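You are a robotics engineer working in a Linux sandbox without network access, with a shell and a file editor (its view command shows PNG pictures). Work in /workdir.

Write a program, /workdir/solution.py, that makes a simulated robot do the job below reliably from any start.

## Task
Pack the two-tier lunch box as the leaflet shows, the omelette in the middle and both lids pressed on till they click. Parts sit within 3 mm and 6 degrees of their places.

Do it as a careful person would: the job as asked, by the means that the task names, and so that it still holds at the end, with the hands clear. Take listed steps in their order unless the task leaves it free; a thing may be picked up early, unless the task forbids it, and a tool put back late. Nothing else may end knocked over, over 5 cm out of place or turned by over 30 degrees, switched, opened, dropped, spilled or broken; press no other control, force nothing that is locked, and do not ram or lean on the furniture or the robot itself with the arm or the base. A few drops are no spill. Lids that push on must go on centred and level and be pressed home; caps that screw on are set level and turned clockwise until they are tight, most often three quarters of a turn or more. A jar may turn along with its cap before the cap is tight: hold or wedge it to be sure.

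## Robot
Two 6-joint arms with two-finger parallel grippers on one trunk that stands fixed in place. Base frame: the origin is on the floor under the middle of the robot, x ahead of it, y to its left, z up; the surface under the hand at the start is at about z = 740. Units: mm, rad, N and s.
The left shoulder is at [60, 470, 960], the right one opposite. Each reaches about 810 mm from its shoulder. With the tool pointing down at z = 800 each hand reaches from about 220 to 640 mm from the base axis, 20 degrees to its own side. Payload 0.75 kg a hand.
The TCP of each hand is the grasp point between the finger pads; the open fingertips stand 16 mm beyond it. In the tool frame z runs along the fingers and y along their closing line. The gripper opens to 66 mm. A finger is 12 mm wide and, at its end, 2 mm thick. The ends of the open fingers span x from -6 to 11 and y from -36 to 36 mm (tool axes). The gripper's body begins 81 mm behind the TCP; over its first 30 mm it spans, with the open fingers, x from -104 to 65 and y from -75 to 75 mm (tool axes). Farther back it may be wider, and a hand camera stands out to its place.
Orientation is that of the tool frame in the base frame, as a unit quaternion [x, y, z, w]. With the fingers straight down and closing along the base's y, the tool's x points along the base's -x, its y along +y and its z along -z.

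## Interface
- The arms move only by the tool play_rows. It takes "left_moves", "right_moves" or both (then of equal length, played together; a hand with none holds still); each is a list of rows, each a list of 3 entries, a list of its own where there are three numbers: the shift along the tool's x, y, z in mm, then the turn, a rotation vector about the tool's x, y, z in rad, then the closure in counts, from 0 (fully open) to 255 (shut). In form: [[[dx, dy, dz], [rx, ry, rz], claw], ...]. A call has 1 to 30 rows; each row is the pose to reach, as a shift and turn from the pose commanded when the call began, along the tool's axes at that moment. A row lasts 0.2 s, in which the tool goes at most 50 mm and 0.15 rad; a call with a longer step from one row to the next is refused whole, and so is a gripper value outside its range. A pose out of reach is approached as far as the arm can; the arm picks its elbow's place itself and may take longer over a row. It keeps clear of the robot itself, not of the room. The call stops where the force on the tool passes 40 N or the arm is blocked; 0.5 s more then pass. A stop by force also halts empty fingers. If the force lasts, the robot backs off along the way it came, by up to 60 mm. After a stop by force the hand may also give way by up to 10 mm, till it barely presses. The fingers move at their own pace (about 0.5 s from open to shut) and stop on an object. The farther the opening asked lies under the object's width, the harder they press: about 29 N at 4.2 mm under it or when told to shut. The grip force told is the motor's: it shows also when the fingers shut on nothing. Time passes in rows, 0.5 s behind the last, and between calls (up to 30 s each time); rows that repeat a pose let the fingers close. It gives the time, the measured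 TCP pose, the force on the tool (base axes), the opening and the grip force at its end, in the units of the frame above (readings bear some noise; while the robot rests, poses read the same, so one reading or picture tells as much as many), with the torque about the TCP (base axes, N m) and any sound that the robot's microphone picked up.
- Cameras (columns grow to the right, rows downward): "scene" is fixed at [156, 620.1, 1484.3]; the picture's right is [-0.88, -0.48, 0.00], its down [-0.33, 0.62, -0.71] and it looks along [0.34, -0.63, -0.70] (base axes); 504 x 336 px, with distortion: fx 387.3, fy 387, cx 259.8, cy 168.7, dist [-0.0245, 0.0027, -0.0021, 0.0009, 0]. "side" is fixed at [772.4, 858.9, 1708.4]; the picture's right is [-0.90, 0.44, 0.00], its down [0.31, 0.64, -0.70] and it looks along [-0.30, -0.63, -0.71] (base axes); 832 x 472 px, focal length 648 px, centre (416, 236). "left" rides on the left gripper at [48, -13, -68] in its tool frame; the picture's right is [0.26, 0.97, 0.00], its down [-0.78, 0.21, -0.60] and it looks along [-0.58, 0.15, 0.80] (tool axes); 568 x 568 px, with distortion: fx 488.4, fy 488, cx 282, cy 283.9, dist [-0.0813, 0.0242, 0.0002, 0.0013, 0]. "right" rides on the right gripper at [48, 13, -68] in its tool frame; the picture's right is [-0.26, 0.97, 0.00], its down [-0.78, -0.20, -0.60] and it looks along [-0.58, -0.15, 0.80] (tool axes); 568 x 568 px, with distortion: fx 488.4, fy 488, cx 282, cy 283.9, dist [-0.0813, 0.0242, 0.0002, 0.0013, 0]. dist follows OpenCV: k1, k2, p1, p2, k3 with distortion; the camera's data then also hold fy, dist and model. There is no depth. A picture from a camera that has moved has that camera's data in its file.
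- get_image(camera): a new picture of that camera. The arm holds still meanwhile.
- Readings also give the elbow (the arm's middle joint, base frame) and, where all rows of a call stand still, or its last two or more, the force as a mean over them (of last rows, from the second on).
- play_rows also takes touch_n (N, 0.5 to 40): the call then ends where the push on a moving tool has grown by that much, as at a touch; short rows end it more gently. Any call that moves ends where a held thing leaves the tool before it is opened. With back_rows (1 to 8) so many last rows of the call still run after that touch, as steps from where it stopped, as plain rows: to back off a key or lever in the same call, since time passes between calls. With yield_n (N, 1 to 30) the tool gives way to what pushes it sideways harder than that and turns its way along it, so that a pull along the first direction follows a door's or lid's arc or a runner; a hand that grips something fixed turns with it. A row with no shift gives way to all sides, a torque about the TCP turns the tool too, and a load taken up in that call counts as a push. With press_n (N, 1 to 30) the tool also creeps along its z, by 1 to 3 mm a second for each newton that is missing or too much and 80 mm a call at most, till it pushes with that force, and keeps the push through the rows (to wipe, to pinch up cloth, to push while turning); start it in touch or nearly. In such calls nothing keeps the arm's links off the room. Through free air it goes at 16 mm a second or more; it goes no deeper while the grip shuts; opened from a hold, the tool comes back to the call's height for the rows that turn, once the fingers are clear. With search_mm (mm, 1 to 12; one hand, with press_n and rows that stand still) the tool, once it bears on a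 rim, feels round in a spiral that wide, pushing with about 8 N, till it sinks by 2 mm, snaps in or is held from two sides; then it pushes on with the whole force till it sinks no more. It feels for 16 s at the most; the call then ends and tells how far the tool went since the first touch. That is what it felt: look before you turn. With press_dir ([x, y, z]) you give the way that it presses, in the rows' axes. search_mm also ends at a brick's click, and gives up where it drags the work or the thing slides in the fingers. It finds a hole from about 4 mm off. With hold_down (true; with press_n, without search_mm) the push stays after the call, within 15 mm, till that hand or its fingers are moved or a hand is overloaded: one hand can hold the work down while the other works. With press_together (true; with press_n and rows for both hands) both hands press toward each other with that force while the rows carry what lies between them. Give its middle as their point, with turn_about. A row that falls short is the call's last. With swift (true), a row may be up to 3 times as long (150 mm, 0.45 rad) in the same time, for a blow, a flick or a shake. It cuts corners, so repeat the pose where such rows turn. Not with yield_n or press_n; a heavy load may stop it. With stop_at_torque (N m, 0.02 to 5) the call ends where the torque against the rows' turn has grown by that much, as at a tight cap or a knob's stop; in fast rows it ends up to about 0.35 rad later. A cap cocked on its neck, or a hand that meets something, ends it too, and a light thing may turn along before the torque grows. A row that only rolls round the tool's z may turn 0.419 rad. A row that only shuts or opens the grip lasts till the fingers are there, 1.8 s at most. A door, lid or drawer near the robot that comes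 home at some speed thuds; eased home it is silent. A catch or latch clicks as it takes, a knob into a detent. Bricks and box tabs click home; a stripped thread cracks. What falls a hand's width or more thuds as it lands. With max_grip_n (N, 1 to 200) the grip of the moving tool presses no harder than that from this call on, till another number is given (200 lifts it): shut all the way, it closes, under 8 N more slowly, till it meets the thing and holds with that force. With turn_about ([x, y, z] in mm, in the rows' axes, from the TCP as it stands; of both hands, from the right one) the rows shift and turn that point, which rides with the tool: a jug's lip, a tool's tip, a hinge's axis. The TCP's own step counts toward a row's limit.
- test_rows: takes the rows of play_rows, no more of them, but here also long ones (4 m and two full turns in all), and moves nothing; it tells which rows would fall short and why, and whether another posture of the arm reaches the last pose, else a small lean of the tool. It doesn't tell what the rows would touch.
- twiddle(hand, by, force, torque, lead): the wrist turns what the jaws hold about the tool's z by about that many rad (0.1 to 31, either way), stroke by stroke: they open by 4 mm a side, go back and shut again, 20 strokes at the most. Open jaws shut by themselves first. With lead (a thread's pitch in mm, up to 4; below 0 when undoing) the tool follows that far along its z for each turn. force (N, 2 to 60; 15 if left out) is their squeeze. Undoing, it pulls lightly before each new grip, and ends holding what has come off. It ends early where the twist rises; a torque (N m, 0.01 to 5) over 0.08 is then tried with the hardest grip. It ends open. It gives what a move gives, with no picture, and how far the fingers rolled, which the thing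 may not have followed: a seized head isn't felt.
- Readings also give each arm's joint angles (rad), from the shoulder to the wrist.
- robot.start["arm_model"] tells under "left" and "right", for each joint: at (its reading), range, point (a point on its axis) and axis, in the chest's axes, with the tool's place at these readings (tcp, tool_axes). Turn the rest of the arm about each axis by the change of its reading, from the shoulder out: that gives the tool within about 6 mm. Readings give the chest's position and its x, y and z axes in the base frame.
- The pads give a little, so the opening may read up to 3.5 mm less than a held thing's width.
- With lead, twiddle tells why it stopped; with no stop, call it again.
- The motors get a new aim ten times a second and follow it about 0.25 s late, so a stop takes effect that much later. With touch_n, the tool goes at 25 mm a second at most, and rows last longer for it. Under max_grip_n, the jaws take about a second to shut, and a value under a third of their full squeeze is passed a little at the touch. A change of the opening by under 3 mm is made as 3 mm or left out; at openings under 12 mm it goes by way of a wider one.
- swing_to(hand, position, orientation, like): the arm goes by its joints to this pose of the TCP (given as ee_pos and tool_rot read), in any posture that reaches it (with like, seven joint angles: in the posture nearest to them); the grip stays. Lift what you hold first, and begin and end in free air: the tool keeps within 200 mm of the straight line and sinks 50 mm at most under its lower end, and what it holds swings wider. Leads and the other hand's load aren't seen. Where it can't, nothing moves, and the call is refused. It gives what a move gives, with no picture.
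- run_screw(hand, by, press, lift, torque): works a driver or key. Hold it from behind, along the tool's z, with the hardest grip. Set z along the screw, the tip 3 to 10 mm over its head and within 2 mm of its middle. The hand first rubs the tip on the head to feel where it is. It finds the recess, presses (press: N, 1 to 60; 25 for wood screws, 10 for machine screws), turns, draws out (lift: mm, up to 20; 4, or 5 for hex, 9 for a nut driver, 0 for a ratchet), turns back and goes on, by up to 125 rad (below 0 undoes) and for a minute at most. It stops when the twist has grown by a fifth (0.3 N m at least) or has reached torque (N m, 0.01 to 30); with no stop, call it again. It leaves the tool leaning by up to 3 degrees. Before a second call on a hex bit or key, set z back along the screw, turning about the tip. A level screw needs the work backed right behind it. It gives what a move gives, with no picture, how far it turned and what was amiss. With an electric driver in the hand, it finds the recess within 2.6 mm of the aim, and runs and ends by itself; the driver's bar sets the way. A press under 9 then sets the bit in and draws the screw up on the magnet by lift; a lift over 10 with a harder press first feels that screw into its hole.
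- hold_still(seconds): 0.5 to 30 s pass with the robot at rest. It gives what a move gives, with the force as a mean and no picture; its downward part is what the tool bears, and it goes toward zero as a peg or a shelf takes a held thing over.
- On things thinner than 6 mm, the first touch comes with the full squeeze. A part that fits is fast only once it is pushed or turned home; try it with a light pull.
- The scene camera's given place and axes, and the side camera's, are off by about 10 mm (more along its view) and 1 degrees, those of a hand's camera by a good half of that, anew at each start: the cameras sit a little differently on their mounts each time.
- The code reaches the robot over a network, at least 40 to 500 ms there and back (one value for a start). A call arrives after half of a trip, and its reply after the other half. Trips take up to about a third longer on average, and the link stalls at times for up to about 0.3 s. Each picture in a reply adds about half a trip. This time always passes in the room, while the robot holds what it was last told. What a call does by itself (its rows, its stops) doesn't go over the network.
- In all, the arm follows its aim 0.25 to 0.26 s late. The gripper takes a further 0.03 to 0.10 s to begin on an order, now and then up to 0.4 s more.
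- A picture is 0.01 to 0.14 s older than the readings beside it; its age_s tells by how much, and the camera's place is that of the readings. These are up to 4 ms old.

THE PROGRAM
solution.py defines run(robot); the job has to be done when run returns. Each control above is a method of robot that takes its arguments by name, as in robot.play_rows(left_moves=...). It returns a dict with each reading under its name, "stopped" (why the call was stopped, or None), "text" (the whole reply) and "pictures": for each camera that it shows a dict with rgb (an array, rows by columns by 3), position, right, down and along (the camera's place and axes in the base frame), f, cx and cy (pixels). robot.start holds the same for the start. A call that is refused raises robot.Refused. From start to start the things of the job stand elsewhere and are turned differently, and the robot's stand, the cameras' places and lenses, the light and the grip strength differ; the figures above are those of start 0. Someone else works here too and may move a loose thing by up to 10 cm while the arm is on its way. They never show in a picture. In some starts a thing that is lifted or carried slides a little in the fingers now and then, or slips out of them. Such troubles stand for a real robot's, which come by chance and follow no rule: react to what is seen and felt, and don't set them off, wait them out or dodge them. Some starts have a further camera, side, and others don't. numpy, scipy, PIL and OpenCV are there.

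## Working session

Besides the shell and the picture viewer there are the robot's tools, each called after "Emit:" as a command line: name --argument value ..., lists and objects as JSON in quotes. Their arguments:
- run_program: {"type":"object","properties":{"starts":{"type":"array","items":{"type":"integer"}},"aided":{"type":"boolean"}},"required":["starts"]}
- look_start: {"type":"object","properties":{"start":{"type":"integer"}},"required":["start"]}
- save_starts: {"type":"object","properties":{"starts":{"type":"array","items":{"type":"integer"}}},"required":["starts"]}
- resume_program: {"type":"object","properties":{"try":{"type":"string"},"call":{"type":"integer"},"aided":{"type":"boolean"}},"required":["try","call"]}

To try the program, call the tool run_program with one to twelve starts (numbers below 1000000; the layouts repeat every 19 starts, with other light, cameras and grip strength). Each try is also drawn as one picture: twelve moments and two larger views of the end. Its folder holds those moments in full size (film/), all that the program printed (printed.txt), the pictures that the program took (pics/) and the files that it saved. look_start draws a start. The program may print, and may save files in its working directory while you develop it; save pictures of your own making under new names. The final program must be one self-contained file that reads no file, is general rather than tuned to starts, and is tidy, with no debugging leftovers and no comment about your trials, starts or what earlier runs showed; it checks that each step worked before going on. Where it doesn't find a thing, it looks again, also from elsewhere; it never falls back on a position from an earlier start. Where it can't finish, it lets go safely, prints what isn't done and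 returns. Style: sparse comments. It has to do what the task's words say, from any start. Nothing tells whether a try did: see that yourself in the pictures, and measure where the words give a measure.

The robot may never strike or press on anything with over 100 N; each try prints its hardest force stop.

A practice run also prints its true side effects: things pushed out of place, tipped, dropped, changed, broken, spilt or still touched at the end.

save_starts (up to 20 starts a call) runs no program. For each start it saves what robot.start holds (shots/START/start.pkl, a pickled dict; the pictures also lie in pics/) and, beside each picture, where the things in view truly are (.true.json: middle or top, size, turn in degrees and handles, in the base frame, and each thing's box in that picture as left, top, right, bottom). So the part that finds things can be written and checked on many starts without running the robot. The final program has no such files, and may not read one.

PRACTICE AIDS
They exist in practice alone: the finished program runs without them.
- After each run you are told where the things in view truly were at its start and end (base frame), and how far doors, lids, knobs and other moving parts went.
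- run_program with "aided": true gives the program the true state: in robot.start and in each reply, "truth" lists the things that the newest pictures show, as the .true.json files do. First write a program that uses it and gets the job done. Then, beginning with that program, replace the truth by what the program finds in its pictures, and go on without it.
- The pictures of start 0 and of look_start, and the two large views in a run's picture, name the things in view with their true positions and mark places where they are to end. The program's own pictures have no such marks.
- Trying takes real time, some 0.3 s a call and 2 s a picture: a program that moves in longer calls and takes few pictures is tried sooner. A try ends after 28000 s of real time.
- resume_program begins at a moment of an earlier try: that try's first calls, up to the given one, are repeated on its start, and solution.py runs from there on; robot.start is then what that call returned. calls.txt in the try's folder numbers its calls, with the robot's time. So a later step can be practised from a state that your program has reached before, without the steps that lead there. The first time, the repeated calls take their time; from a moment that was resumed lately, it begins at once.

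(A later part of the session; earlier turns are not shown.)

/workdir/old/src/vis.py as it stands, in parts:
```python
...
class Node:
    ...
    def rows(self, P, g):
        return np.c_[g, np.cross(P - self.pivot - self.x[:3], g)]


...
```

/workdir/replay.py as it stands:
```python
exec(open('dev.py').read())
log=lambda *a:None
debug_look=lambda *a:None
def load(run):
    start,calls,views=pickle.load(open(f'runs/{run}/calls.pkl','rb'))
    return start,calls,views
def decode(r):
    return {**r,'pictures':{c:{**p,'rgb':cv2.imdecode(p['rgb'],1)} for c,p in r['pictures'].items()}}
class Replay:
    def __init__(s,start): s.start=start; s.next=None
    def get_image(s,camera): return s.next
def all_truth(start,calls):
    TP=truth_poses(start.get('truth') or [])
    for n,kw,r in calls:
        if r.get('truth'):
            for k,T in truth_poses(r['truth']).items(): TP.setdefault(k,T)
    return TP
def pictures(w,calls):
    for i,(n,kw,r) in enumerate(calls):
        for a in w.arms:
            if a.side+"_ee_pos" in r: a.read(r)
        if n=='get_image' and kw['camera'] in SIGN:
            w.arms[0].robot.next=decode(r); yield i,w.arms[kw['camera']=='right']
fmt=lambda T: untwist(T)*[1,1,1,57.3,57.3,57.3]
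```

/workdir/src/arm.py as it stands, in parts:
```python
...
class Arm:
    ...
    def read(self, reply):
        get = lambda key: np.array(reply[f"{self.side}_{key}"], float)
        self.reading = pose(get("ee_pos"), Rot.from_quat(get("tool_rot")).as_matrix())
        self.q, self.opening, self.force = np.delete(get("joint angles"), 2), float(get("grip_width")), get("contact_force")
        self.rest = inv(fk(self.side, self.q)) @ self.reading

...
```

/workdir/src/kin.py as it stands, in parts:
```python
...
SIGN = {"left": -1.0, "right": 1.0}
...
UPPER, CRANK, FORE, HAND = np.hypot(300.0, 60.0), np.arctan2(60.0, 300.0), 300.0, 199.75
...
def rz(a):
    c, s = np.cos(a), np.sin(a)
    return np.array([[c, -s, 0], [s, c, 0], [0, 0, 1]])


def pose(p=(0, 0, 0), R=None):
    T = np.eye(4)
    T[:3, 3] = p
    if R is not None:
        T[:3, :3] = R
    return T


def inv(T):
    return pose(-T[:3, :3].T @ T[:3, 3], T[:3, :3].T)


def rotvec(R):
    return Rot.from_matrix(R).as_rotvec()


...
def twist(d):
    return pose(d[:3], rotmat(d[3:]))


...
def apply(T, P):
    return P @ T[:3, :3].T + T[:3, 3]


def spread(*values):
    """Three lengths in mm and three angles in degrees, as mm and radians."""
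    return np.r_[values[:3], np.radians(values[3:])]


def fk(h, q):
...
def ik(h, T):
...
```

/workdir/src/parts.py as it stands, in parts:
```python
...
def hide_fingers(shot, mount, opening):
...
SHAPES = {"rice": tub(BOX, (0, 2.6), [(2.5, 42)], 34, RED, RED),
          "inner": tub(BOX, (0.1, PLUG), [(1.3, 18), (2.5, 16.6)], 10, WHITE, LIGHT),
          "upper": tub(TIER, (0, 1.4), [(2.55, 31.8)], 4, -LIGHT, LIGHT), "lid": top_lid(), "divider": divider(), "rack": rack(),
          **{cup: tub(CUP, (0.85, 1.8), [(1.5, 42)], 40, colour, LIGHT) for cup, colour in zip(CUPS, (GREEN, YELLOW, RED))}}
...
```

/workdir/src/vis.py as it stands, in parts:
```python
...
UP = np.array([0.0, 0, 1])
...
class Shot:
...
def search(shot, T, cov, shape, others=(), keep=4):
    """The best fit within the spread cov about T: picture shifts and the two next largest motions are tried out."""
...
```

View /workdir/v/a.png

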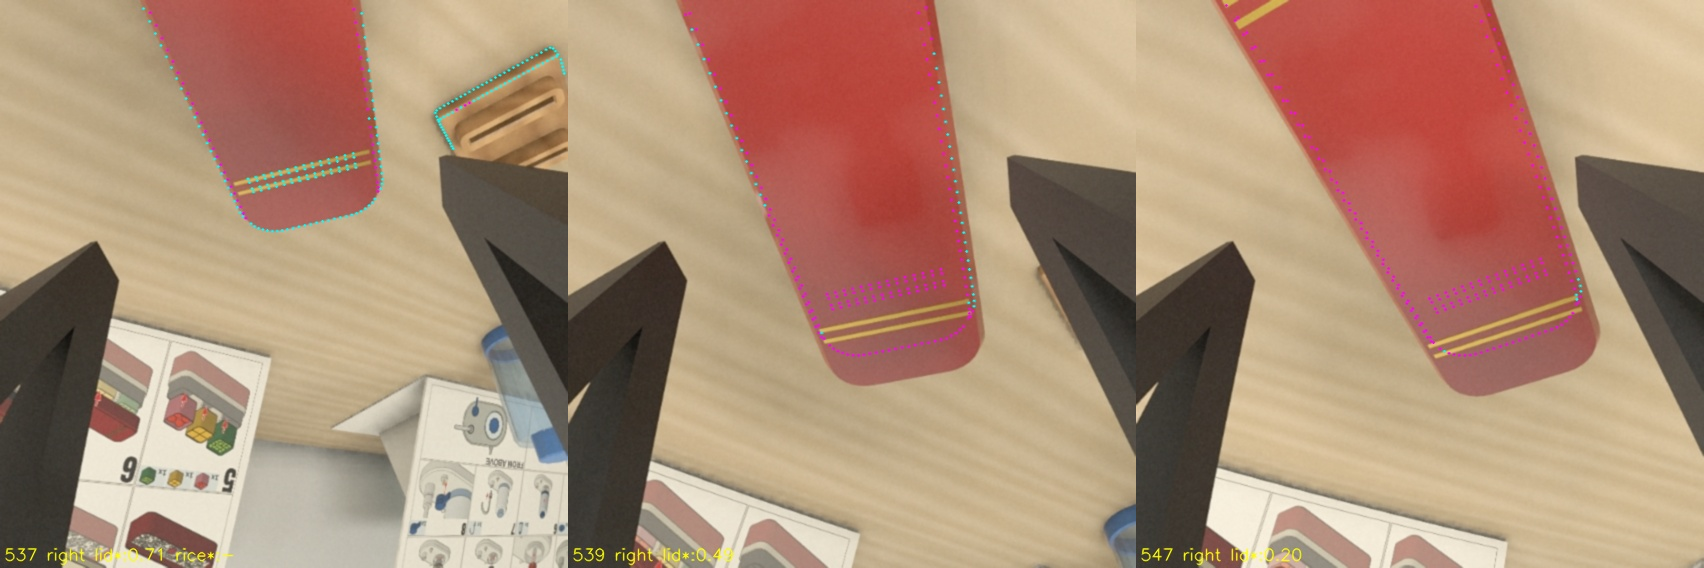

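```bash
cd /workdir; python - <<'E'
exec(open('replay.py').read())
start,calls,views=load('017_start80')
np.set_printoptions(precision=2,suppress=True,linewidth=200)
for i in (489,491,523,531,537,538,539,545,546,547,553,554,556,566):
    n,kw,r=calls[i-1]
    rr=r if 'right_ee_pos' in r else None
    print(i,n,r.get('clock'),r.get('right_ee_pos'),r.get('right_joint angles'),r.get('right_contact_force'),r.get('right_ft_torque'),[ (p.get('age_s'),p['position']) for p in r['pictures'].values()])
for v in views:
    if v[0] in (537,539,547,554,566): print(v[0],v[1],fmt(v[2]),fmt(v[2]@inv(v[3])),fmt(v[3]),fmt(v[5]['lid']))
E
```

```text
489 get_image None None None None None [(0.032, array([ 579.2, -214.8,  907.5]))]
491 get_image None None None None None [(0.046, array([ 580. , -212.2,  848.9]))]
523 play_rows 1014.2 [405.5, 2.9, 855.0] [0.948, 0.698, 0.0, 1.244, -0.03, 0.853, 0.157] [-4.0, -5.6, 0.1] [0.06, -0.03, -0.06] []
531 get_image None None None None None [(0.047, array([351.4, -35.9, 894.5]))]
537 get_image None None None None None [(0.038, array([352.8, -36.4, 981.5]))]
538 play_rows 1039.3 [409.4, 9.2, 907.4] [0.934, 1.031, 0.0, 0.393, 0.021, 1.676, 0.127] [-5.0, -5.7, -0.6] [-0.01, -0.05, -0.03] []
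539 get_image None None None None None [(0.033, array([367.5, -20. , 972.5]))]
545 get_image None None None None None [(0.016, array([ 283.2,  -49. , 1060.6]))]
546 play_rows 1052.8 [410.5, 8.2, 907.5] [0.932, 1.047, 0.0, 0.361, 0.021, 1.696, 0.295] [-5.0, -6.9, -0.5] [0.06, -0.03, -0.06] []
547 get_image None None None None None [(0.027, array([365.1, -13.3, 974.7]))]
553 play_rows 1062.9 [407.9, 7.9, 908.0] [0.935, 1.016, 0.0, 0.421, 0.019, 1.669, 0.295] [-5.5, -8.4, -0.6] [0.06, -0.01, -0.09] []
554 get_image None None None None None [(0.029, array([362.4, -13.4, 975.1]))]
556 play_rows 1067.9 [416.8, 14.8, 864.8] [0.929, 1.093, 0.0, 0.414, 0.023, 1.593, 0.29] [-5.8, -7.5, -0.6] [-0.01, -0.04, -0.05] []
566 get_image None None None None None [(0.031, array([365.1, -16.4, 975.9]))]
537 right [351.26 -41.7  976.78  72.14 123.04  66.41] [407.69  -6.28 929.69 -63.08 150.21   9.02] [ 47.08  14.79 -64.97 -25.99 -33.47 100.88] [ 406.94   -4.43  813.31   -0.06   -0.07 -134.37]
539 right [364.82 -26.3  970.94  77.13 135.13  45.2 ] [408.52  -3.13 906.05 -69.56 165.92  -0.13] [ 47.08  14.79 -64.97 -25.99 -33.47 100.88] [ 406.59   -4.69  812.18    0.11    0.31 -134.07]
547 right [362.68 -19.21 971.02  87.18 126.64  41.91] [ 409.47   -4.06  905.93   55.25 -171.17    0.47] [ 47.08  14.79 -64.97 -25.99 -33.47 100.88] [ 407.35   -2.73  812.48    0.07    0.23 -134.38]
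554 right [359.9  -19.82 971.11  86.85 126.8   42.05] [ 406.74   -4.47  906.1    55.66 -171.14    0.53] [ 47.08  14.79 -64.97 -25.99 -33.47 100.88] [ 414.09    1.45  812.62    0.15    0.23 -134.42]
566 right [362.69 -22.37 971.78  86.73 126.85  42.55] [409.63  -6.53 906.96 -55.88 170.93  -0.14] [ 47.08  14.79 -64.97 -25.99 -33.47 100.88] [ 408.03   -3.    813.07    0.09   -0.3  -134.22]
```

```bash
cd /workdir; cat > t_drift.py <<'E'
exec(open('replay.py').read())
import glob
np.set_printoptions(precision=1,suppress=True,linewidth=200)
for d in sorted(sum([glob.glob(f'runs/{p}*') for p in sys.argv[1:]],[])):
    try: start,calls,views=load(d[5:])
    except Exception: continue
    def rd(r,h): return pose(r[h+'_ee_pos'],Rot.from_quat(r[h+'_tool_rot']).as_matrix())
    def gv(p):
        u,_,vt=np.linalg.svd(np.array([p['right'],p['down'],p['along']],float).T); return pose(p['position'],u@vt)
    M={h:inv(rd(start,h))@gv(start['pictures'][h]) for h in SIGN}; last=start; out=[];n=0
    for i,(name,kw,r) in enumerate(calls):
        if 'left_ee_pos' in r: last=r
        if name=='get_image':
            h=kw['camera']; e=fmt(inv(rd(last,h))@gv(r['pictures'][h])@inv(M[h])); n+=1
            if np.linalg.norm(e[:3])>1.0 or np.linalg.norm(e[3:])>.35: out.append(f"{i+1}{h[0]} {np.linalg.norm(e[:3]):.1f}mm {np.linalg.norm(e[3:]):.1f}d q2={last[h+'_joint angles'][3]:.2f}")
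    print(d[5:],n,'; '.join(out)[:400])
E
python t_drift.py 017 016_start4 016_start2; python -c "
import pickle
s,c,v=pickle.load(open('/workdir/runs/017_start80/calls.pkl','rb'))
print(c[538][2].keys(), c[538][2]['text'])"
```

```text
016_start2 159 56r 1.0mm 0.2d q2=1.10; 63r 1.0mm 0.1d q2=1.06; 68l 2.8mm 0.1d q2=0.53; 70l 2.9mm 0.1d q2=0.62; 82l 2.7mm 0.1d q2=0.63; 122r 1.2mm 0.1d q2=0.45; 124r 1.1mm 0.1d q2=0.56; 129r 1.1mm 0.1d q2=0.57; 135l 1.6mm 0.1d q2=2.11; 138l 1.5mm 0.1d q2=2.11; 144l 1.6mm 0.1d q2=2.11; 148l 1.4mm 0.1d q2=2.11; 149r 1.2mm 0.1d q2=0.79; 150l 1.5mm 0.1d q2=2.11; 151r 1.8mm 0.1d q2=0.79; 155l 1.7mm 0.1d q2=0.98; 157l 
016_start4 238 7l 1.0mm 0.2d q2=0.82; 9l 1.4mm 0.1d q2=1.31; 49l 1.2mm 0.1d q2=0.68; 51l 2.1mm 0.1d q2=0.80; 79r 1.1mm 0.1d q2=1.11; 106l 2.1mm 0.1d q2=0.67; 137r 1.0mm 0.2d q2=1.42; 142l 1.2mm 0.1d q2=0.65; 144l 2.6mm 0.2d q2=0.83; 151r 2.3mm 0.2d q2=1.74; 153r 1.1mm 0.2d q2=1.69; 159r 1.4mm 0.1d q2=1.62; 177r 1.2mm 0.2d q2=1.11; 192r 1.1mm 0.3d q2=1.38; 201r 1.1mm 0.2d q2=0.48; 219r 1.2mm 0.2d q2=1.18; 271l 1.
017_start79 112 20r 1.0mm 0.2d q2=0.68; 99l 1.6mm 0.1d q2=1.33; 102l 2.0mm 0.1d q2=1.35; 112l 1.9mm 0.1d q2=1.33; 117l 2.1mm 0.1d q2=1.27; 120l 1.9mm 0.1d q2=1.15; 131l 2.0mm 0.1d q2=1.13; 136l 1.3mm 0.1d q2=0.41; 138l 1.3mm 0.0d q2=0.52; 145l 1.3mm 0.1d q2=0.58; 149l 2.1mm 0.0d q2=1.15; 152l 2.1mm 0.1d q2=1.17; 153r 1.0mm 0.1d q2=2.09; 163l 2.0mm 0.1d q2=1.17; 168l 2.0mm 0.1d q2=1.05; 262l 1.9mm 0.1d q2=2.09; 26
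017_start80 149 9l 1.0mm 0.2d q2=1.31; 16r 0.9mm 0.4d q2=0.78; 67l 3.1mm 0.2d q2=0.82; 70l 2.9mm 0.2d q2=0.83; 77l 3.1mm 0.2d q2=0.83; 82l 3.0mm 0.2d q2=0.69; 85l 2.8mm 0.1d q2=0.65; 97l 2.7mm 0.2d q2=0.62; 117l 3.0mm 0.2d q2=0.74; 120l 2.8mm 0.2d q2=0.74; 129l 2.9mm 0.1d q2=0.76; 134l 3.0mm 0.1d q2=0.54; 154l 1.1mm 0.1d q2=0.80; 157l 1.1mm 0.2d q2=0.84; 167l 1.2mm 0.1d q2=0.89; 168r 1.1mm 0.1d q2=2.10; 172l 1.3m
017_start81 134 9l 1.1mm 0.1d q2=1.31; 31l 1.6mm 0.2d q2=1.22; 33l 2.2mm 0.1d q2=1.28; 41l 1.9mm 0.1d q2=1.29; 79l 1.7mm 0.1d q2=0.32; 81l 2.0mm 0.0d q2=0.55; 94l 1.9mm 0.2d q2=0.60; 98l 1.3mm 0.1d q2=0.86; 105l 1.2mm 0.1d q2=0.83; 109l 1.6mm 0.1d q2=0.59; 111l 2.0mm 0.1d q2=0.66; 121l 1.9mm 0.1d q2=0.65; 126l 2.8mm 0.1d q2=0.86; 129l 2.6mm 0.1d q2=0.87; 138l 2.6mm 0.2d q2=0.88; 143l 2.9mm 0.1d q2=0.81; 146l 2.3m
017_start82 112 57l 1.6mm 0.2d q2=1.81; 68l 1.8mm 0.1d q2=1.76; 86l 1.5mm 0.1d q2=1.01; 89l 1.6mm 0.1d q2=1.04; 97l 1.6mm 0.1d q2=1.04; 102l 1.8mm 0.0d q2=0.94; 105l 1.9mm 0.2d q2=0.97; 116l 1.3mm 0.2d q2=0.97; 135l 1.6mm 0.1d q2=0.98; 138l 1.5mm 0.1d q2=0.99; 146l 1.5mm 0.1d q2=1.03; 151l 1.6mm 0.2d q2=0.93; 247l 1.3mm 0.1d q2=2.06; 251l 1.6mm 0.1d q2=2.06; 261l 1.6mm 0.1d q2=2.05; 265l 1.6mm 0.1d q2=2.05; 282l 
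017_start83 113 3l 1.3mm 0.1d q2=1.79; 7l 1.2mm 0.1d q2=0.72; 9l 1.5mm 0.2d q2=1.23; 32l 1.1mm 0.1d q2=0.89; 140l 1.1mm 0.1d q2=2.16; 144l 1.6mm 0.1d q2=0.91; 147l 1.5mm 0.1d q2=0.93; 162l 1.6mm 0.2d q2=0.98; 167l 2.0mm 0.2d q2=0.82; 186l 1.8mm 0.2d q2=0.90; 189l 1.4mm 0.2d q2=0.92; 202l 1.5mm 0.1d q2=0.99; 207l 1.5mm 0.2d q2=0.83; 225l 2.3mm 0.3d q2=2.03; 229l 1.8mm 0.1d q2=2.03; 239l 1.5mm 0.1d q2=2.02; 243l 1.
017_start84 116 22r 1.0mm 0.1d q2=0.76; 48r 1.4mm 0.2d q2=0.81; 59l 1.2mm 0.1d q2=0.99; 61l 1.1mm 0.2d q2=1.03; 69l 1.3mm 0.2d q2=1.03; 75r 1.2mm 0.2d q2=2.15; 78r 1.2mm 0.2d q2=2.15; 88r 1.2mm 0.1d q2=2.15; 92l 1.1mm 0.0d q2=0.93; 93r 1.2mm 0.2d q2=2.16; 112l 1.0mm 0.2d q2=1.92; 114l 1.5mm 0.1d q2=1.97; 125l 1.1mm 0.2d q2=1.96; 130r 1.0mm 0.1d q2=2.12; 133r 1.0mm 0.2d q2=2.12; 146r 1.3mm 0.1d q2=2.12; 151r 1.5mm
017_start85 119 9l 1.5mm 0.2d q2=1.32; 185l 1.7mm 0.1d q2=0.51; 186r 1.2mm 0.1d q2=2.08; 188l 1.7mm 0.1d q2=0.56; 189r 1.0mm 0.2d q2=2.07; 200l 1.5mm 0.1d q2=0.68; 205l 2.0mm 0.1d q2=0.44; 226l 1.9mm 0.1d q2=0.89; 229l 1.5mm 0.2d q2=0.94; 240l 1.6mm 0.1d q2=0.97; 245l 1.7mm 0.1d q2=0.82; 246r 1.0mm 0.1d q2=2.21; 264l 1.6mm 0.1d q2=1.92; 269l 1.5mm 0.1d q2=1.92; 279l 1.6mm 0.0d q2=1.91; 296l 1.7mm 0.0d q2=1.91; 31
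017_start86 121 9l 1.7mm 0.1d q2=1.29; 20r 1.0mm 0.1d q2=0.79; 45r 1.1mm 0.1d q2=1.06; 55r 1.1mm 0.2d q2=1.31; 57r 1.1mm 0.1d q2=0.99; 59r 1.4mm 0.1d q2=1.06; 65r 1.2mm 0.1d q2=1.07; 81r 1.2mm 0.1d q2=0.72; 83r 1.3mm 0.1d q2=0.74; 91r 1.2mm 0.1d q2=0.74; 95r 1.0mm 0.1d q2=1.85; 122l 2.0mm 0.1d q2=2.12; 125l 2.0mm 0.2d q2=2.12; 134l 2.1mm 0.1d q2=2.12; 138l 2.2mm 0.1d q2=2.12; 152l 2.2mm 0.2d q2=2.12; 171r 1.1mm 0
017_start87 114 36l 1.9mm 0.2d q2=0.99; 44l 1.4mm 0.2d q2=0.92; 48r 1.0mm 0.2d q2=1.32; 62r 1.3mm 0.3d q2=0.95; 73r 1.2mm 0.2d q2=0.86; 77l 1.6mm 0.2d q2=0.93; 79l 1.7mm 0.3d q2=0.96; 85l 1.9mm 0.2d q2=0.97; 137l 1.1mm 0.2d q2=0.53; 188l 2.1mm 0.3d q2=0.63; 191l 2.1mm 0.2d q2=0.68; 203l 2.0mm 0.2d q2=0.74; 208l 2.2mm 0.3d q2=0.47; 228l 2.0mm 0.3d q2=1.10; 231l 1.8mm 0.3d q2=1.14; 241l 2.1mm 0.3d q2=1.19; 246l 2.0
017_start88 107 21l 1.3mm 0.2d q2=0.56; 23l 1.3mm 0.1d q2=0.67; 30l 1.0mm 0.1d q2=0.71; 132l 1.6mm 0.4d q2=1.91; 146l 1.7mm 0.2d q2=0.56; 147r 1.1mm 0.1d q2=2.07; 149l 2.1mm 0.2d q2=0.58; 150r 1.1mm 0.0d q2=2.07; 163l 1.9mm 0.1d q2=0.72; 168l 2.1mm 0.1d q2=0.50; 191l 2.0mm 0.2d q2=1.07; 194l 1.8mm 0.1d q2=1.09; 205l 2.2mm 0.1d q2=1.14; 210l 2.2mm 0.1d q2=1.01; 229l 1.4mm 0.1d q2=1.93; 236l 1.3mm 0.1d q2=1.92; 247
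017_start89 112 12r 1.1mm 0.3d q2=1.88; 86r 1.1mm 0.1d q2=2.14; 89r 1.2mm 0.1d q2=2.14; 99r 1.1mm 0.1d q2=2.14; 104r 1.1mm 0.1d q2=2.14; 118r 1.0mm 0.1d q2=2.15; 122l 1.3mm 0.1d q2=1.75; 124l 1.6mm 0.1d q2=1.79; 133l 1.2mm 0.0d q2=1.79; 138r 1.1mm 0.1d q2=2.12; 141r 1.1mm 0.0d q2=2.12; 159l 2.4mm 0.1d q2=1.89; 161l 2.2mm 0.1d q2=1.96; 169l 2.4mm 0.1d q2=1.97; 173l 2.1mm 0.1d q2=1.14; 176l 1.9mm 0.1d q2=1.16; 186l
017_start90 108 21l 1.2mm 0.2d q2=1.93; 35l 1.7mm 0.2d q2=1.24; 42l 1.8mm 0.1d q2=1.19; 62l 2.0mm 0.1d q2=1.25; 65l 1.5mm 0.1d q2=1.26; 74l 1.8mm 0.1d q2=1.27; 79l 1.7mm 0.1d q2=1.19; 80r 1.0mm 0.1d q2=2.30; 82l 1.4mm 0.2d q2=1.23; 93l 1.6mm 0.1d q2=1.22; 98l 1.6mm 0.1d q2=0.68; 100l 1.6mm 0.2d q2=0.75; 109l 1.6mm 0.1d q2=0.80; 113l 2.1mm 0.1d q2=1.39; 116l 1.9mm 0.2d q2=1.42; 129l 1.9mm 0.2d q2=1.41; 134l 1.8mm 
dict_keys(['stopped', 'text', 'taken', 'truth', 'pictures']) taken
```

```bash
cd /workdir; python - <<'E'
exec(open('replay.py').read())
np.set_printoptions(precision=2,suppress=True,linewidth=200)
start,calls,views=load('017_start80')
def rd(r,h): return pose(r[h+'_ee_pos'],Rot.from_quat(r[h+'_tool_rot']).as_matrix())
def gv(p):
    u,_,vt=np.linalg.svd(np.array([p['right'],p['down'],p['along']],float).T); return pose(p['position'],u@vt)
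M={h:inv(rd(start,h))@gv(start['pictures'][h]) for h in SIGN}; last=start
for i,(name,kw,r) in enumerate(calls):
    if 'left_ee_pos' in r: last=r
    if name=='get_image' and i>480 and kw['camera']=='right':
        h='right'; print(i+1,fmt(inv(rd(last,h))@gv(r['pictures'][h])@inv(M[h])),last['right_joint angles'],'fk',fmt(inv(fk(h,np.delete(last['right_joint angles'],2)))@rd(last,h))[:3])
print(calls[538][2]['taken'], calls[537][2]['clock'])
for i in range(493,500): r=calls[i-1][2]; print(i,r['right_ee_pos'],r['right_joint angles'],r['right_contact_force'],r['right_ft_torque'])
E
```

```text
486 [ 0.2   0.06 -0.11 -0.07  0.27 -0.08] [0.675, 0.668, 0.0, 0.859, 0.038, 1.613, 0.405] fk [ 0.61  0.22 -0.2 ]
489 [ 1.07 -0.12 -0.19 -0.1  -0.   -0.05] [0.466, 1.052, 0.0, 0.552, 0.244, 1.395, -1.157] fk [-0.36  0.05 -0.64]
491 [ 0.11 -0.27 -0.28 -0.03 -0.02 -0.08] [0.469, 1.127, 0.0, 0.599, 0.248, 1.288, -1.187] fk [-0.05  0.05 -0.07]
505 [ 0.73 -0.26  0.29 -0.14 -0.01 -0.02] [0.463, 1.073, 0.0, 0.538, 0.347, 1.356, -1.189] fk [ 0.25  0.4  -0.13]
507 [ 1.19 -0.   -0.23 -0.1   0.05 -0.03] [0.466, 1.117, 0.0, 0.637, 0.361, 1.215, -1.237] fk [-0.21  0.2  -0.22]
512 [ 0.83 -0.2  -0.03 -0.11  0.   -0.05] [0.466, 1.136, 0.0, 0.632, 0.363, 1.194, -1.246] fk [-0.27  0.42 -0.12]
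516 [ 0.33 -0.42 -0.1  -0.09  0.05 -0.05] [0.955, 0.623, 0.0, 1.272, -0.052, 0.845, 0.166] fk [ 0.48  0.35 -0.09]
521 [ 0.22 -0.35 -0.15 -0.05 -0.    0.02] [0.951, 0.675, 0.0, 1.285, -0.04, 0.824, 0.168] fk [-0.04 -0.25 -0.23]
531 [ 0.35 -0.17  0.42 -0.08 -0.05  0.01] [0.951, 0.717, 0.0, 1.237, -0.035, 0.841, 0.168] fk [ 0.68 -0.51  0.01]
537 [ 0.43 -0.42 -0.38 -0.17  0.05  0.01] [0.951, 0.627, 0.0, 1.103, -0.04, 1.065, 0.164] fk [-0.34 -0.41 -0.69]
539 [ 0.99 -0.43  1.77  0.04  0.45 -0.03] [0.934, 1.031, 0.0, 0.393, 0.021, 1.676, 0.127] fk [ 0.18 -0.16 -0.35]
545 [ 0.92 -0.81  1.27  0.09  0.23 -0.05] [1.007, 0.644, 0.0, 0.85, 0.07, 1.735, 0.372] fk [ 0.21 -0.5  -0.1 ]
547 [ 0.32 -0.4  -0.11  0.02  0.01 -0.03] [0.932, 1.047, 0.0, 0.361, 0.021, 1.696, 0.295] fk [ 0.28 -0.53 -0.37]
552 [ 0.38 -0.3   0.1  -0.09  0.06 -0.06] [1.005, 0.651, 0.0, 0.841, 0.075, 1.737, 0.368] fk [ 0.41  0.21 -0.08]
554 [ 0.15 -0.08 -0.09  0.    0.03  0.03] [0.935, 1.016, 0.0, 0.421, 0.019, 1.669, 0.295] fk [-0.06  0.12 -0.53]
566 [ 0.47 -0.26 -0.22 -0.09  0.02  0.02] [0.929, 1.0, 0.0, 0.449, 0.023, 1.649, 0.284] fk [-0.02 -0.76 -0.38]
 1039.3
493 [591.6, -145.9, 794.1] [0.469, 1.122, 0.0, 0.62, 0.255, 1.26, -1.199] [-1.0, -1.0, -1.1] [-0.01, -0.06, -0.01]
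494 [591.5, -146.0, 764.3] [0.469, 1.175, 0.0, 0.614, 0.258, 1.22, -1.21] [0.6, 0.9, 0.8] [-0.07, 0.07, -0.03]
495 [590.8, -146.8, 765.7] [0.469, 1.157, 0.0, 0.646, 0.26, 1.201, -1.22] [6.4, 4.3, -2.8] [-0.05, -0.01, -0.09]
496 [592.3, -146.3, 768.3] [0.469, 1.162, 0.0, 0.625, 0.257, 1.213, -1.218] [-9.5, -4.6, 0.7] [-0.01, -0.05, 0.07]
497 [589.8, -146.8, 760.6] [0.469, 1.168, 0.0, 0.641, 0.262, 1.199, -1.216] [4.6, 1.3, 0.2] [-0.09, 0.02, 0.06]
498 [594.3, -145.1, 774.7] [0.469, 1.152, 0.0, 0.627, 0.258, 1.211, -1.218] [-3.9, -1.6, -1.2] [0.01, -0.04, -0.05]
499 [594.5, -145.0, 775.1] [0.469, 1.152, 0.0, 0.625, 0.258, 1.211, -1.218] [-1.0, 0.3, -1.1] [-0.03, -0.02, -0.07]
```

```bash
cd /workdir; cat > t_fric.py <<'E'
exec(open('replay.py').read())
import glob
np.set_printoptions(precision=1,suppress=True,linewidth=200)
def moves(run):
    start,calls,views=load(run)
    rd=lambda r,h: pose(r[h+'_ee_pos'],Rot.from_quat(r[h+'_tool_rot']).as_matrix())
    cmd={h:rd(start,h) for h in SIGN}; last=start; out={h:[] for h in SIGN}
    for i,(name,kw,r) in enumerate(calls):
        if name!='play_rows': continue
        h='left' if 'left_moves' in kw else 'right'; rows=kw[h+'_moves']
        T=cmd[h]@twist(np.r_[rows[-1][0],rows[-1][1]]); q0=np.delete(last[h+'_joint angles'],2); q1=np.delete(r[h+'_joint angles'],2)
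        qc=ik(h,T); cmd[h]=rd(r,h) if r['stopped'] or 'out of reach' in r['text'] else T
        if qc is not None and not r['stopped']: out[h].append((i+1,q0,q1,qc,r[h+'_grip_width'],r[h+'_contact_force']))
        last=r
    return out
if __name__=='__main__':
  for d in sorted(sum([glob.glob(f'runs/{p}*') for p in sys.argv[1:]],[])):
    for h,M in moves(d[5:]).items():
        q0,q1,qc=[np.array([m[k] for m in M]) for k in (1,2,3)]
        e=(q1-qc)*1e3; dq=(q1-q0)*1e3; small=np.abs(dq).max(1)<60
        f=[];b=[];sd=[]
        for j in range(6):
            p=e[small&(dq[:,j]>1.5),j]; n=e[small&(dq[:,j]<-1.5),j]
            f.append((np.median(n)-np.median(p))/2 if len(p)>2 and len(n)>2 else np.nan); b.append((np.median(n)+np.median(p))/2 if len(p)>2 and len(n)>2 else np.nan)
        print(d[5:],h[0],small.sum(),'fric',np.array(f),'bias',np.array(b))
E
python t_fric.py 017 016_start4 2>/dev/null
```

```text
016_start4 l 111 fric [ 2.7 17.7  9.9  0.8  0.9  1.4] bias [ -0.6  34.1 -38.8  -0.1  22.1   6.9]
016_start4 r 303 fric [ 3.6 14.1  4.4  0.7 -0.1  3. ] bias [-0.9 10.5 -4.1 -8.9  5.3 -1.5]
017_start79 l 86 fric [ 3.2 15.6  5.9  4.4 -0.7  3.2] bias [ 1.2 10.7 -8.5  4.   6.2 -2.4]
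017_start79 r 131 fric [ 3.9 16.7  5.1  1.6  0.1  2.5] bias [ -1.2  22.4 -22.6  -5.9  14.6  -0.1]
017_start80 l 125 fric [ 3.5 17.1  2.1  2.1 -1.   2.5] bias [  0.6  21.  -19.3   0.5  12.3   1.1]
017_start80 r 134 fric [ 3.2 17.3  8.6 -0.9 -0.3  3.9] bias [  0.5  10.4 -10.9   2.5  10.5  -1.2]
017_start81 l 184 fric [ 3.  13.   6.5  1.1  1.7  3.4] bias [  0.5  15.6 -14.2  -4.8   7.4  -0.9]
017_start81 r 76 fric [ 4.9 14.6  7.4  1.3  2.1  4.2] bias [ 0.5 14.1 -9.3  6.6  8.7 -0.9]
017_start82 l 98 fric [ 3.2 14.7  7.7  1.3  0.3  2.6] bias [-0.5 12.5 -8.6 -1.6  7.7 -2.9]
017_start82 r 97 fric [ 2.8 12.8  3.8  1.8  0.3  2.8] bias [ 0.3 11.6 -9.9 -2.3  5.7  1.8]
017_start83 l 116 fric [ 4.4 14.7  9.4  3.3  1.1  2.7] bias [  1.3  16.  -14.8   0.1   7.2  -0.2]
017_start83 r 78 fric [ 4.3 11.7  4.2  0.5  0.6  0.9] bias [ 1.7  8.5 -7.4 -2.   5.3  2.1]
017_start84 l 140 fric [ 5.3 14.   7.2  1.6  1.2  3.3] bias [  0.9  13.9 -10.8   4.6   9.   -0.9]
017_start84 r 68 fric [ 2.6 15.1  7.6  0.4  0.7  4.9] bias [  0.3  15.5 -14.8   3.9  10.8  -1. ]
017_start85 l 120 fric [ 3.8 14.8  5.6  1.  -0.2  3.3] bias [  0.   14.9 -11.9  -5.7   9.4   0.3]
017_start85 r 102 fric [ 3.7 13.1  4.5 -0.4  0.2  4.4] bias [ 0.7 13.6 -9.7  4.1  7.3 -0.6]
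017_start86 l 69 fric [ 2.9 12.9  4.7  2.1 -0.8  5.9] bias [ -1.1  11.6 -12.   -0.4   9.   -2.2]
017_start86 r 127 fric [ 3.5 13.3  6.4  0.3  0.5  1.5] bias [-0.2 13.7 -9.3 -6.9  7.9  1. ]
017_start87 l 101 fric [ 3.5 14.3  2.5  1.9 -0.5  2. ] bias [-0.4  8.5 -7.5  3.1  2.4 -1.8]
017_start87 r 124 fric [ 5.  13.9  3.6  1.5  0.4  2.8] bias [ -0.1  20.8  -6.7 -16.4   4.4   0.3]
017_start88 l 97 fric [ 4.5 16.2 10.6  5.8  1.5  2.7] bias [  0.3  12.5 -10.4   3.2   8.   -1.1]
017_start88 r 84 fric [ 4.8 14.9  4.8  2.3 -1.   3.7] bias [  0.7  18.4 -17.2  -0.3   9.5  -1. ]
017_start89 l 91 fric [ 3.  12.2  6.7  0.8 -0.6  2.1] bias [ -1.2  14.5 -11.8  -4.1   9.4   0. ]
017_start89 r 119 fric [ 3.9 13.7  5.2  1.9 -0.1  2.7] bias [ -1.5  16.6 -13.5  -1.4   8.5  -0.4]
017_start90 l 121 fric [ 3.8 13.9  5.9  2.8  0.7  3.1] bias [ -0.4  12.3 -11.3  -5.6   9.2   1.3]
017_start90 r 71 fric [ 4.6 11.1  5.1  0.1 -0.9  3.4] bias [ -0.4   6.5  -7.2 -11.6   5.5   3.1]
```

```bash
cd /workdir; python - <<'E'
import cv2, numpy as np,glob
ims=[cv2.imread(f'runs/017_start80/ov_{n:04d}.jpg') for n in (545,554,566) if glob.glob(f'runs/017_start80/ov_{n:04d}.jpg')]
cv2.imwrite('v/a.png',np.hstack(ims))
E
awk -F'[][]' '($2>=562)' runs/017_start80/log.txt | cut -c1-200
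```

```text
[565] look left lid*:- rice*:-  | rice true [412.0, 1.0, 761.0] 46.0 tilt 0 d [1.7 0.7 0. ] | lid true [412.0, 1.0, 828.0] -134.0 tilt 0 d [ 2.1  0.4 -1.4]
[566]     chi lid 39.8 [ 7.5 -1.2  0.5  0.4 -0.2  0.2]
[566] look right lid*:0.67 rice*:-  | rice true [412.0, 1.0, 761.0] 46.0 tilt 0 d [-4.1 -3.5  0. ] | lid true [412.0, 1.0, 828.0] -134.0 tilt 0 d [-4.  -4.  -0.9]
[566]    placed lid [None, True] [ 0.3 -0.1  0.8  0.4 -0.2  0. ]
```

View /workdir/v/a.png

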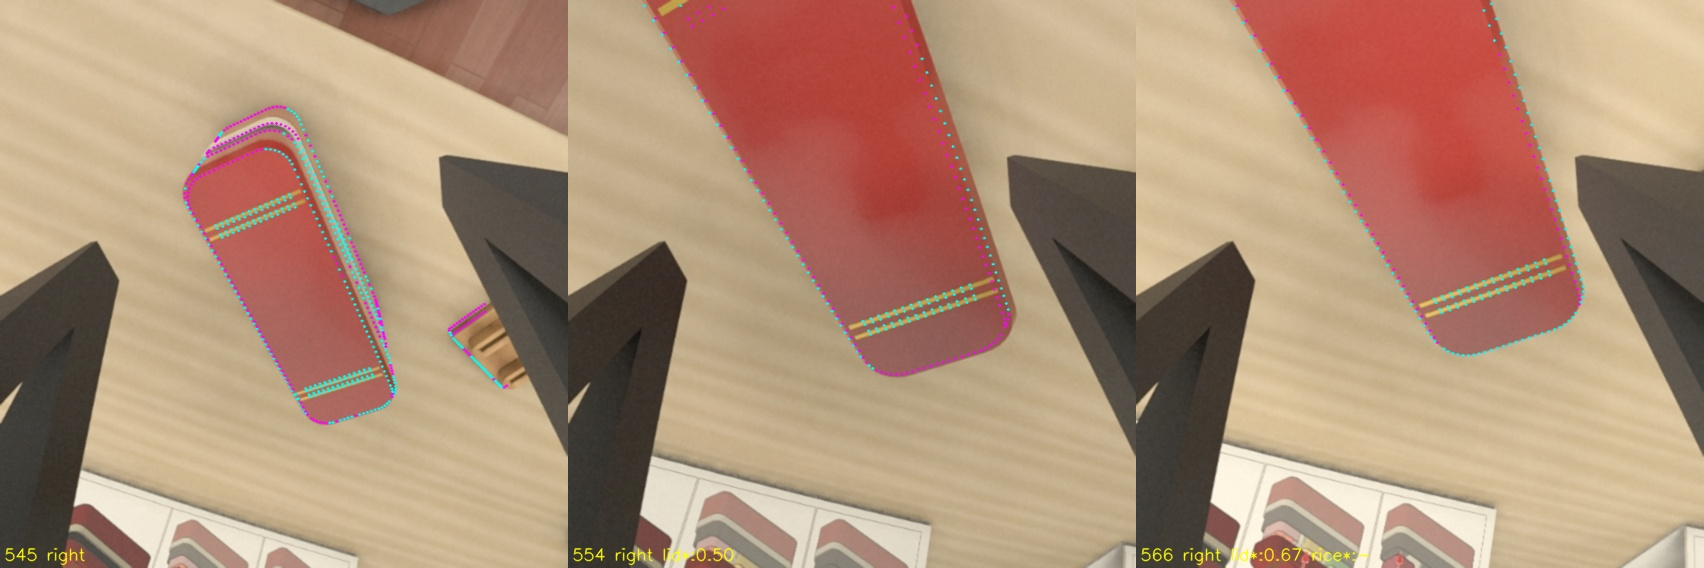

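```bash
cd /workdir; python - <<'E'
exec(open('replay.py').read())
np.set_printoptions(precision=1,suppress=True,linewidth=200)
start,calls,views=load('017_start80')
true=pose([412-5.3,1-4.8,814],rz(np.radians(-134.2)))
for n in (537,539,545,547,552,554,566):
    _,side,cam,mount,op,P,mate,mop=next(v for v in views if v[0]==n)
    shot=Shot(decode(calls[n-1][2])['pictures'][side]); hide_fingers(shot,mount,op)
    best=None
    for dx in (0,-7,-14):
      for dz in (0,4):
        m=search(shot,inv(cam)@true@pose([dx,0,dz]),np.diag(spread(6,4,4,2,3,2)**2),SHAPES['lid'],(),keep=6)
        if best is None or m.score>best.score: best=m
    C=true@inv(best.pose); H=C@inv(mount); H0=cam@inv(mount)
    print(n,'%.2f'%best.score,best.count,'cam shift',C[:3,3]-cam[:3,3],'tcp shift',H[:3,3]-H0[:3,3],'rot',57.3*rotvec(C[:3,:3]@cam[:3,:3].T),'wrist',apply(H,-HAND*UP)-apply(H0,-HAND*UP))
E
```

```text
537 0.71 173 cam shift [ 0.2 -0.5  0.5] tcp shift [-0.   0.   0.6] rot [0.3 0.1 0.2] wrist [ 0.5 -1.2  0.4]
539 0.68 210 cam shift [-2.4 -3.3 -5.1] tcp shift [-3.3 -4.2 -6. ] rot [-0.9  0.8  0.1] wrist [-0.6 -1.2 -6. ]
545 0.72 378 cam shift [-0.3  1.1 -0.7] tcp shift [-0.1  0.6 -0.6] rot [-0.5 -0.2  0.2] wrist [-0.8  2.6 -0.7]
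547 0.67 222 cam shift [-3.3 -4.2 -8.4] tcp shift [-4.6 -5.9 -9.7] rot [-1.5  1.1  0. ] wrist [-0.7 -0.5 -9.8]
552 0.74 378 cam shift [0.2 2.6 2.5] tcp shift [0.8 2.9 2.9] rot [ 0.1 -0.5  0.2] wrist [-1.   2.7  3.1]
554 0.68 214 cam shift [-1.5 -1.6 -3.4] tcp shift [-2.  -2.4 -3.9] rot [-0.7  0.4  0. ] wrist [-0.5 -0.  -3.9]
566 0.68 209 cam shift [-1.  -1.3  0.7] tcp shift [-1.1 -1.   0.7] rot [0.2 0.1 0. ] wrist [-0.8 -1.7  0.7]
```

```bash
cd /workdir; cat > t_elbow.py <<'E'
exec(open('replay.py').read())
import glob,re
np.set_printoptions(precision=1,suppress=True,linewidth=200)
out=[]
for d in sorted(sum([glob.glob(f'runs/{p}*') for p in sys.argv[1:]],[])):
    try: start,calls,views=load(d[5:])
    except Exception: continue
    L=open(d+'/log.txt').read().split('\n'); last=start
    for i,(name,kw,r) in enumerate(calls):
        if 'left_ee_pos' in r: last=r
        if name=='get_image':
            h=kw['camera']; q=last[h+'_joint angles']
            if q[3]<0.45:
                ls=[l for l in L if l.startswith(f'[{i+1}]') and 'spot' not in l]
                sc=[re.findall(r'\w+\*?:[\d.]+',l) for l in ls if ' look ' in l]
                if sc and sc[0]: out.append((q[3],f"{d[5:]} {i+1}{h[0]} q1 {q[1]:.2f} F {np.array(last[h+'_contact_force'])} {' '.join(sc[0][:3])} "+' '.join(' '.join(l.split()[1:4]) for l in ls if 'chi' in l)))
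for q,t in sorted(out): print(q,t)
E
python t_elbow.py 013 014 015 016 017 | cut -c1-170 | head -70; python -c "
import pickle
s,c,v=pickle.load(open('/workdir/runs/017_start80/calls.pkl','rb'))
print([(j['at'],j['range']) for j in s['arm_model']['right']['joints']] if 'joints' in s['arm_model']['right'] else s['arm_model']['right'])" | cut -c1-600
```

```text
0.211 013_start63 491r q1 1.16 F [-0.5 -1.   1.1] bean*:0.78 chi bean 35.5
0.23 013_start63 478r q1 1.16 F [-0.8 -2.6  0.8] bean*:0.79 
0.264 013_start63 467r q1 1.13 F [-2.4 -3.6  0.3] bean*:0.80 
0.318 017_start81 79l q1 1.15 F [-1.8  2.7  0.5] rice*:0.76 rack:0.85 
0.354 017_start80 294r q1 1.06 F [-3.3 -6.1 -1.6] omelette*:0.87 
0.358 017_start81 235l q1 1.00 F [ 2.7 -3.3  1.6] divider1*:0.91 
0.361 017_start80 547r q1 1.05 F [-5.  -6.9 -0.5] lid*:0.20 
0.374 013_start59 396r q1 0.99 F [-4.6 -5.1 -1. ] tomato*:0.74 rack:0.78 
0.374 015_start5 227r q1 1.16 F [ 3.5  7.6 -1.7] omelette*:0.96 
0.379 017_start80 345r q1 1.07 F [3.6 5.4 0.1] tomato*:0.74 chi tomato 537.8
0.382 013_start60 412r q1 1.02 F [2.4 4.3 0.9] lid*:0.79 
0.382 014_start77 490r q1 1.03 F [-0.2 -1.  -2.3] lid*:0.67 
0.382 016_start5 455l q1 1.10 F [-7.5  5.5 -0.7] upper*:0.85 omelette:0.78 tomato:0.79 
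0.391 014_start72 349r q1 1.06 F [-3.3 -5.3 -0.5] tomato*:0.72 
0.393 013_start60 334r q1 1.08 F [ 5.9  8.7 -0.6] tomato*:0.71 
0.393 017_start80 539r q1 1.03 F [-5.  -5.7 -0.6] lid*:0.49 
0.394 017_start79 339r q1 1.05 F [-3.4 -6.6 -1.5] tomato*:0.75 chi tomato 41.7
0.396 015_start1 637r q1 1.03 F [-1.1 -1.9  1.1] lid*:0.68 
0.4 017_start80 323r q1 0.99 F [ 4.7  6.  -0.2] omelette*:0.91 divider2:0.91 
0.403 014_start77 479r q1 1.03 F [-3.9 -4.8  0.1] lid*:0.63 chi lid 35.9
0.403 015_start2 44r q1 1.09 F [-6.5 -4.3 -0.4] rice*:0.83 bean:0.76 
0.405 013_start62 73l q1 1.10 F [-3.6  2.8 -0.2] rice*:0.74 rack:0.85 
0.408 016_start2 394l q1 1.10 F [-5.   7.4  0.3] omelette*:0.91 
0.41 013_start61 205l q1 1.01 F [-0.6  0.8 -3.2] divider1*:0.93 
0.41 016_start3 164l q1 1.12 F [ 2.5  0.3 -2.1] upper*:0.85 
0.412 013_start59 175l q1 1.08 F [-0.6  2.6  1.1] divider1*:0.93 
0.412 016_start2 476r q1 1.03 F [-4.2 -6.  -0.8] tomato*:0.71 
0.414 013_start60 400r q1 1.02 F [-3.9 -4.   0. ] lid*:0.75 
0.414 014_start72 450r q1 1.03 F [-4.7 -7.8 -0.4] lid*:0.76 rack:0.83 
0.414 015_start3 191l q1 1.10 F [ 3.  -1.2 -1.6] upper*:0.85 
0.414 017_start79 136l q1 1.10 F [ 1.5 -0.1 -0.6] upper*:0.89 
0.415 013_start65 47r q1 1.10 F [-3.3 -2.6 -1. ] rice*:0.73 
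0.415 017_start82 41l q1 1.13 F [-4.2  4.6  0.3] rice*:0.65 
0.417 013_start62 368l q1 0.99 F [ 6.9 -8.3  0.7] omelette*:0.87 divider2:0.80 tomato:0.81 
0.417 017_start79 403r q1 0.98 F [ 1.9  4.  -1.6] lid*:0.79 rack:0.88 
0.417 017_start81 522r q1 1.02 F [-4.4 -4.7 -0.6] lid*:0.69 
0.419 013_start59 303l q1 1.12 F [-5.9  7.1  0. ] omelette*:0.93 
0.419 014_start78 328l q1 1.11 F [-4.3  6.7  0.5] omelette*:0.94 
0.419 014_start78 468r q1 0.99 F [ 0.7  1.2 -2.5] tomato*:0.82 rack:0.86 
0.419 016_start5 589l q1 0.97 F [ 4.5 -6.3  0.6] divider2*:0.93 omelette:0.89 upper:0.73 
0.421 014_start74 260r q1 1.03 F [-3.8 -7.5 -1.4] omelette*:0.78 
0.421 014_start78 55r q1 1.09 F [-7.4 -5.6 -0.9] rice*:0.73 omelette:0.79 
0.421 016_start2 264l q1 0.99 F [-0.6  0.6 -1.4] divider1*:0.91 upper:0.78 
0.421 017_start80 554r q1 1.02 F [-5.5 -8.4 -0.6] lid*:0.50 chi lid 323.7 chi lid 48.1
0.422 014_start74 402r q1 1.00 F [3.3 5.5 0.1] lid*:0.79 
0.424 016_start8 44r q1 1.08 F [-5.9 -7.6 -0.2] rice*:0.78 
0.424 017_start79 420r q1 1.01 F [ 6.2  9.4 -0.4] lid*:0.79 rack:0.88 
0.426 013_start62 343l q1 1.03 F [-5.7  7.3 -1.4] omelette*:0.78 divider1:0.91 
0.426 013_start62 493r q1 0.97 F [ 6.5  8.1 -0.3] lid*:0.72 
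0.426 014_start78 184l q1 1.06 F [-3.1  6.6 -0.9] divider1*:0.87 
0.426 017_start79 405r q1 1.02 F [-4.2 -8.5 -0.3] lid*:0.77 
0.428 013_start68 334r q1 1.10 F [-7.  -5.8  0.3] omelette*:0.94 
0.429 013_start59 353r q1 1.03 F [-4.8 -6.4 -1.6] tomato*:0.73 chi tomato 39.8
0.429 016_start2 241l q1 1.06 F [-3.7  6.7 -0.6] divider1*:0.93 
0.429 017_start81 508r q1 0.95 F [-2.3 -2.7 -1.2] lid*:0.73 
0.431 014_start78 418r q1 1.02 F [-5.7 -7.3  0. ] tomato*:0.75 
0.431 015_start4 322l q1 0.99 F [-4.3  6.  -0.7] divider1*:0.92 rice*:0.47 upper:0.76 
0.431 016_start2 370l q1 1.10 F [-5.   5.9  0.2] omelette*:0.94 
0.438 014_start72 378r q1 0.99 F [-0.6 -0.7 -1.8] tomato*:0.84 rack:0.82 
0.438 017_start80 449r q1 1.03 F [-2.  -3.8 -1.3] tomato*:0.76 
0.44 014_start78 219l q1 0.98 F [ 3.1 -6.4 -1.4] divider1*:0.92 
0.44 016_start4 275r q1 1.12 F [ 7.8  8.7 -1. ] inner*:0.88 
0.44 016_start6 81l q1 1.10 F [-7.3  8.2 -0.6] rice*:0.78 
0.443 017_start85 205l q1 0.99 F [ 0.  -1.6 -1.8] divider1*:0.75 upper:0.67 
0.445 013_start60 398r q1 0.96 F [5.7 9.3 1.3] lid*:0.79 rack:0.84 
0.447 013_start62 239l q1 0.98 F [-0.2  0.8  0.4] divider1*:0.91 tomato:0.79 upper:0.74 
0.447 015_start5 84l q1 1.06 F [-7.   7.5 -0.1] bean*:0.72 rice:0.73 
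0.447 016_start2 122r q1 1.10 F [2.  2.5 0.2] inner*:0.96 omelette:0.80 rice:0.71 
0.449 013_start59 194l q1 0.97 F [ 2.3 -5.1 -1.9] divider1*:0.92 upper:0.79 divider2:0.87 
0.449 017_start80 566r q1 1.00 F [6.7 9.6 0. ] lid*:0.67 chi lid 39.8
{'at': [0.88314, 0.17034, 0.0, 1.31301, 0.00122, 1.67988, 0.87685], 'range': [[-3.05433, 3.05433], [-1.81514, 1.22173], [0.0, 0.0], [0.03491, 3.10669], [-3.05433, 3.05433], [-1.8326, 2.19911], [-3.05433, 3.05433]], 'point': [[60.0, -470.0, -48.1], [60.0, -470.0, 0.0], [60.0, -470.0, 0.0], [129.5, -385.3, 285.6], [256.0, -231.4, 303.0], [319.2, -154.4, 311.7], [317.7, -156.1, 207.0]], 'axis': [[0.0, 0.0, 1.0], [-0.7728, 0.6347, 0.0], [0.0, 0.0, 0.0], [-0.7728, 0.6347, 0.0], [0.6323, 0.7698, 0.0873], [-0.7728, 0.6346, 0.0012], [-0.0147, -0.0161, -0.9998]], 'slides': [False, False, False, False, 
```

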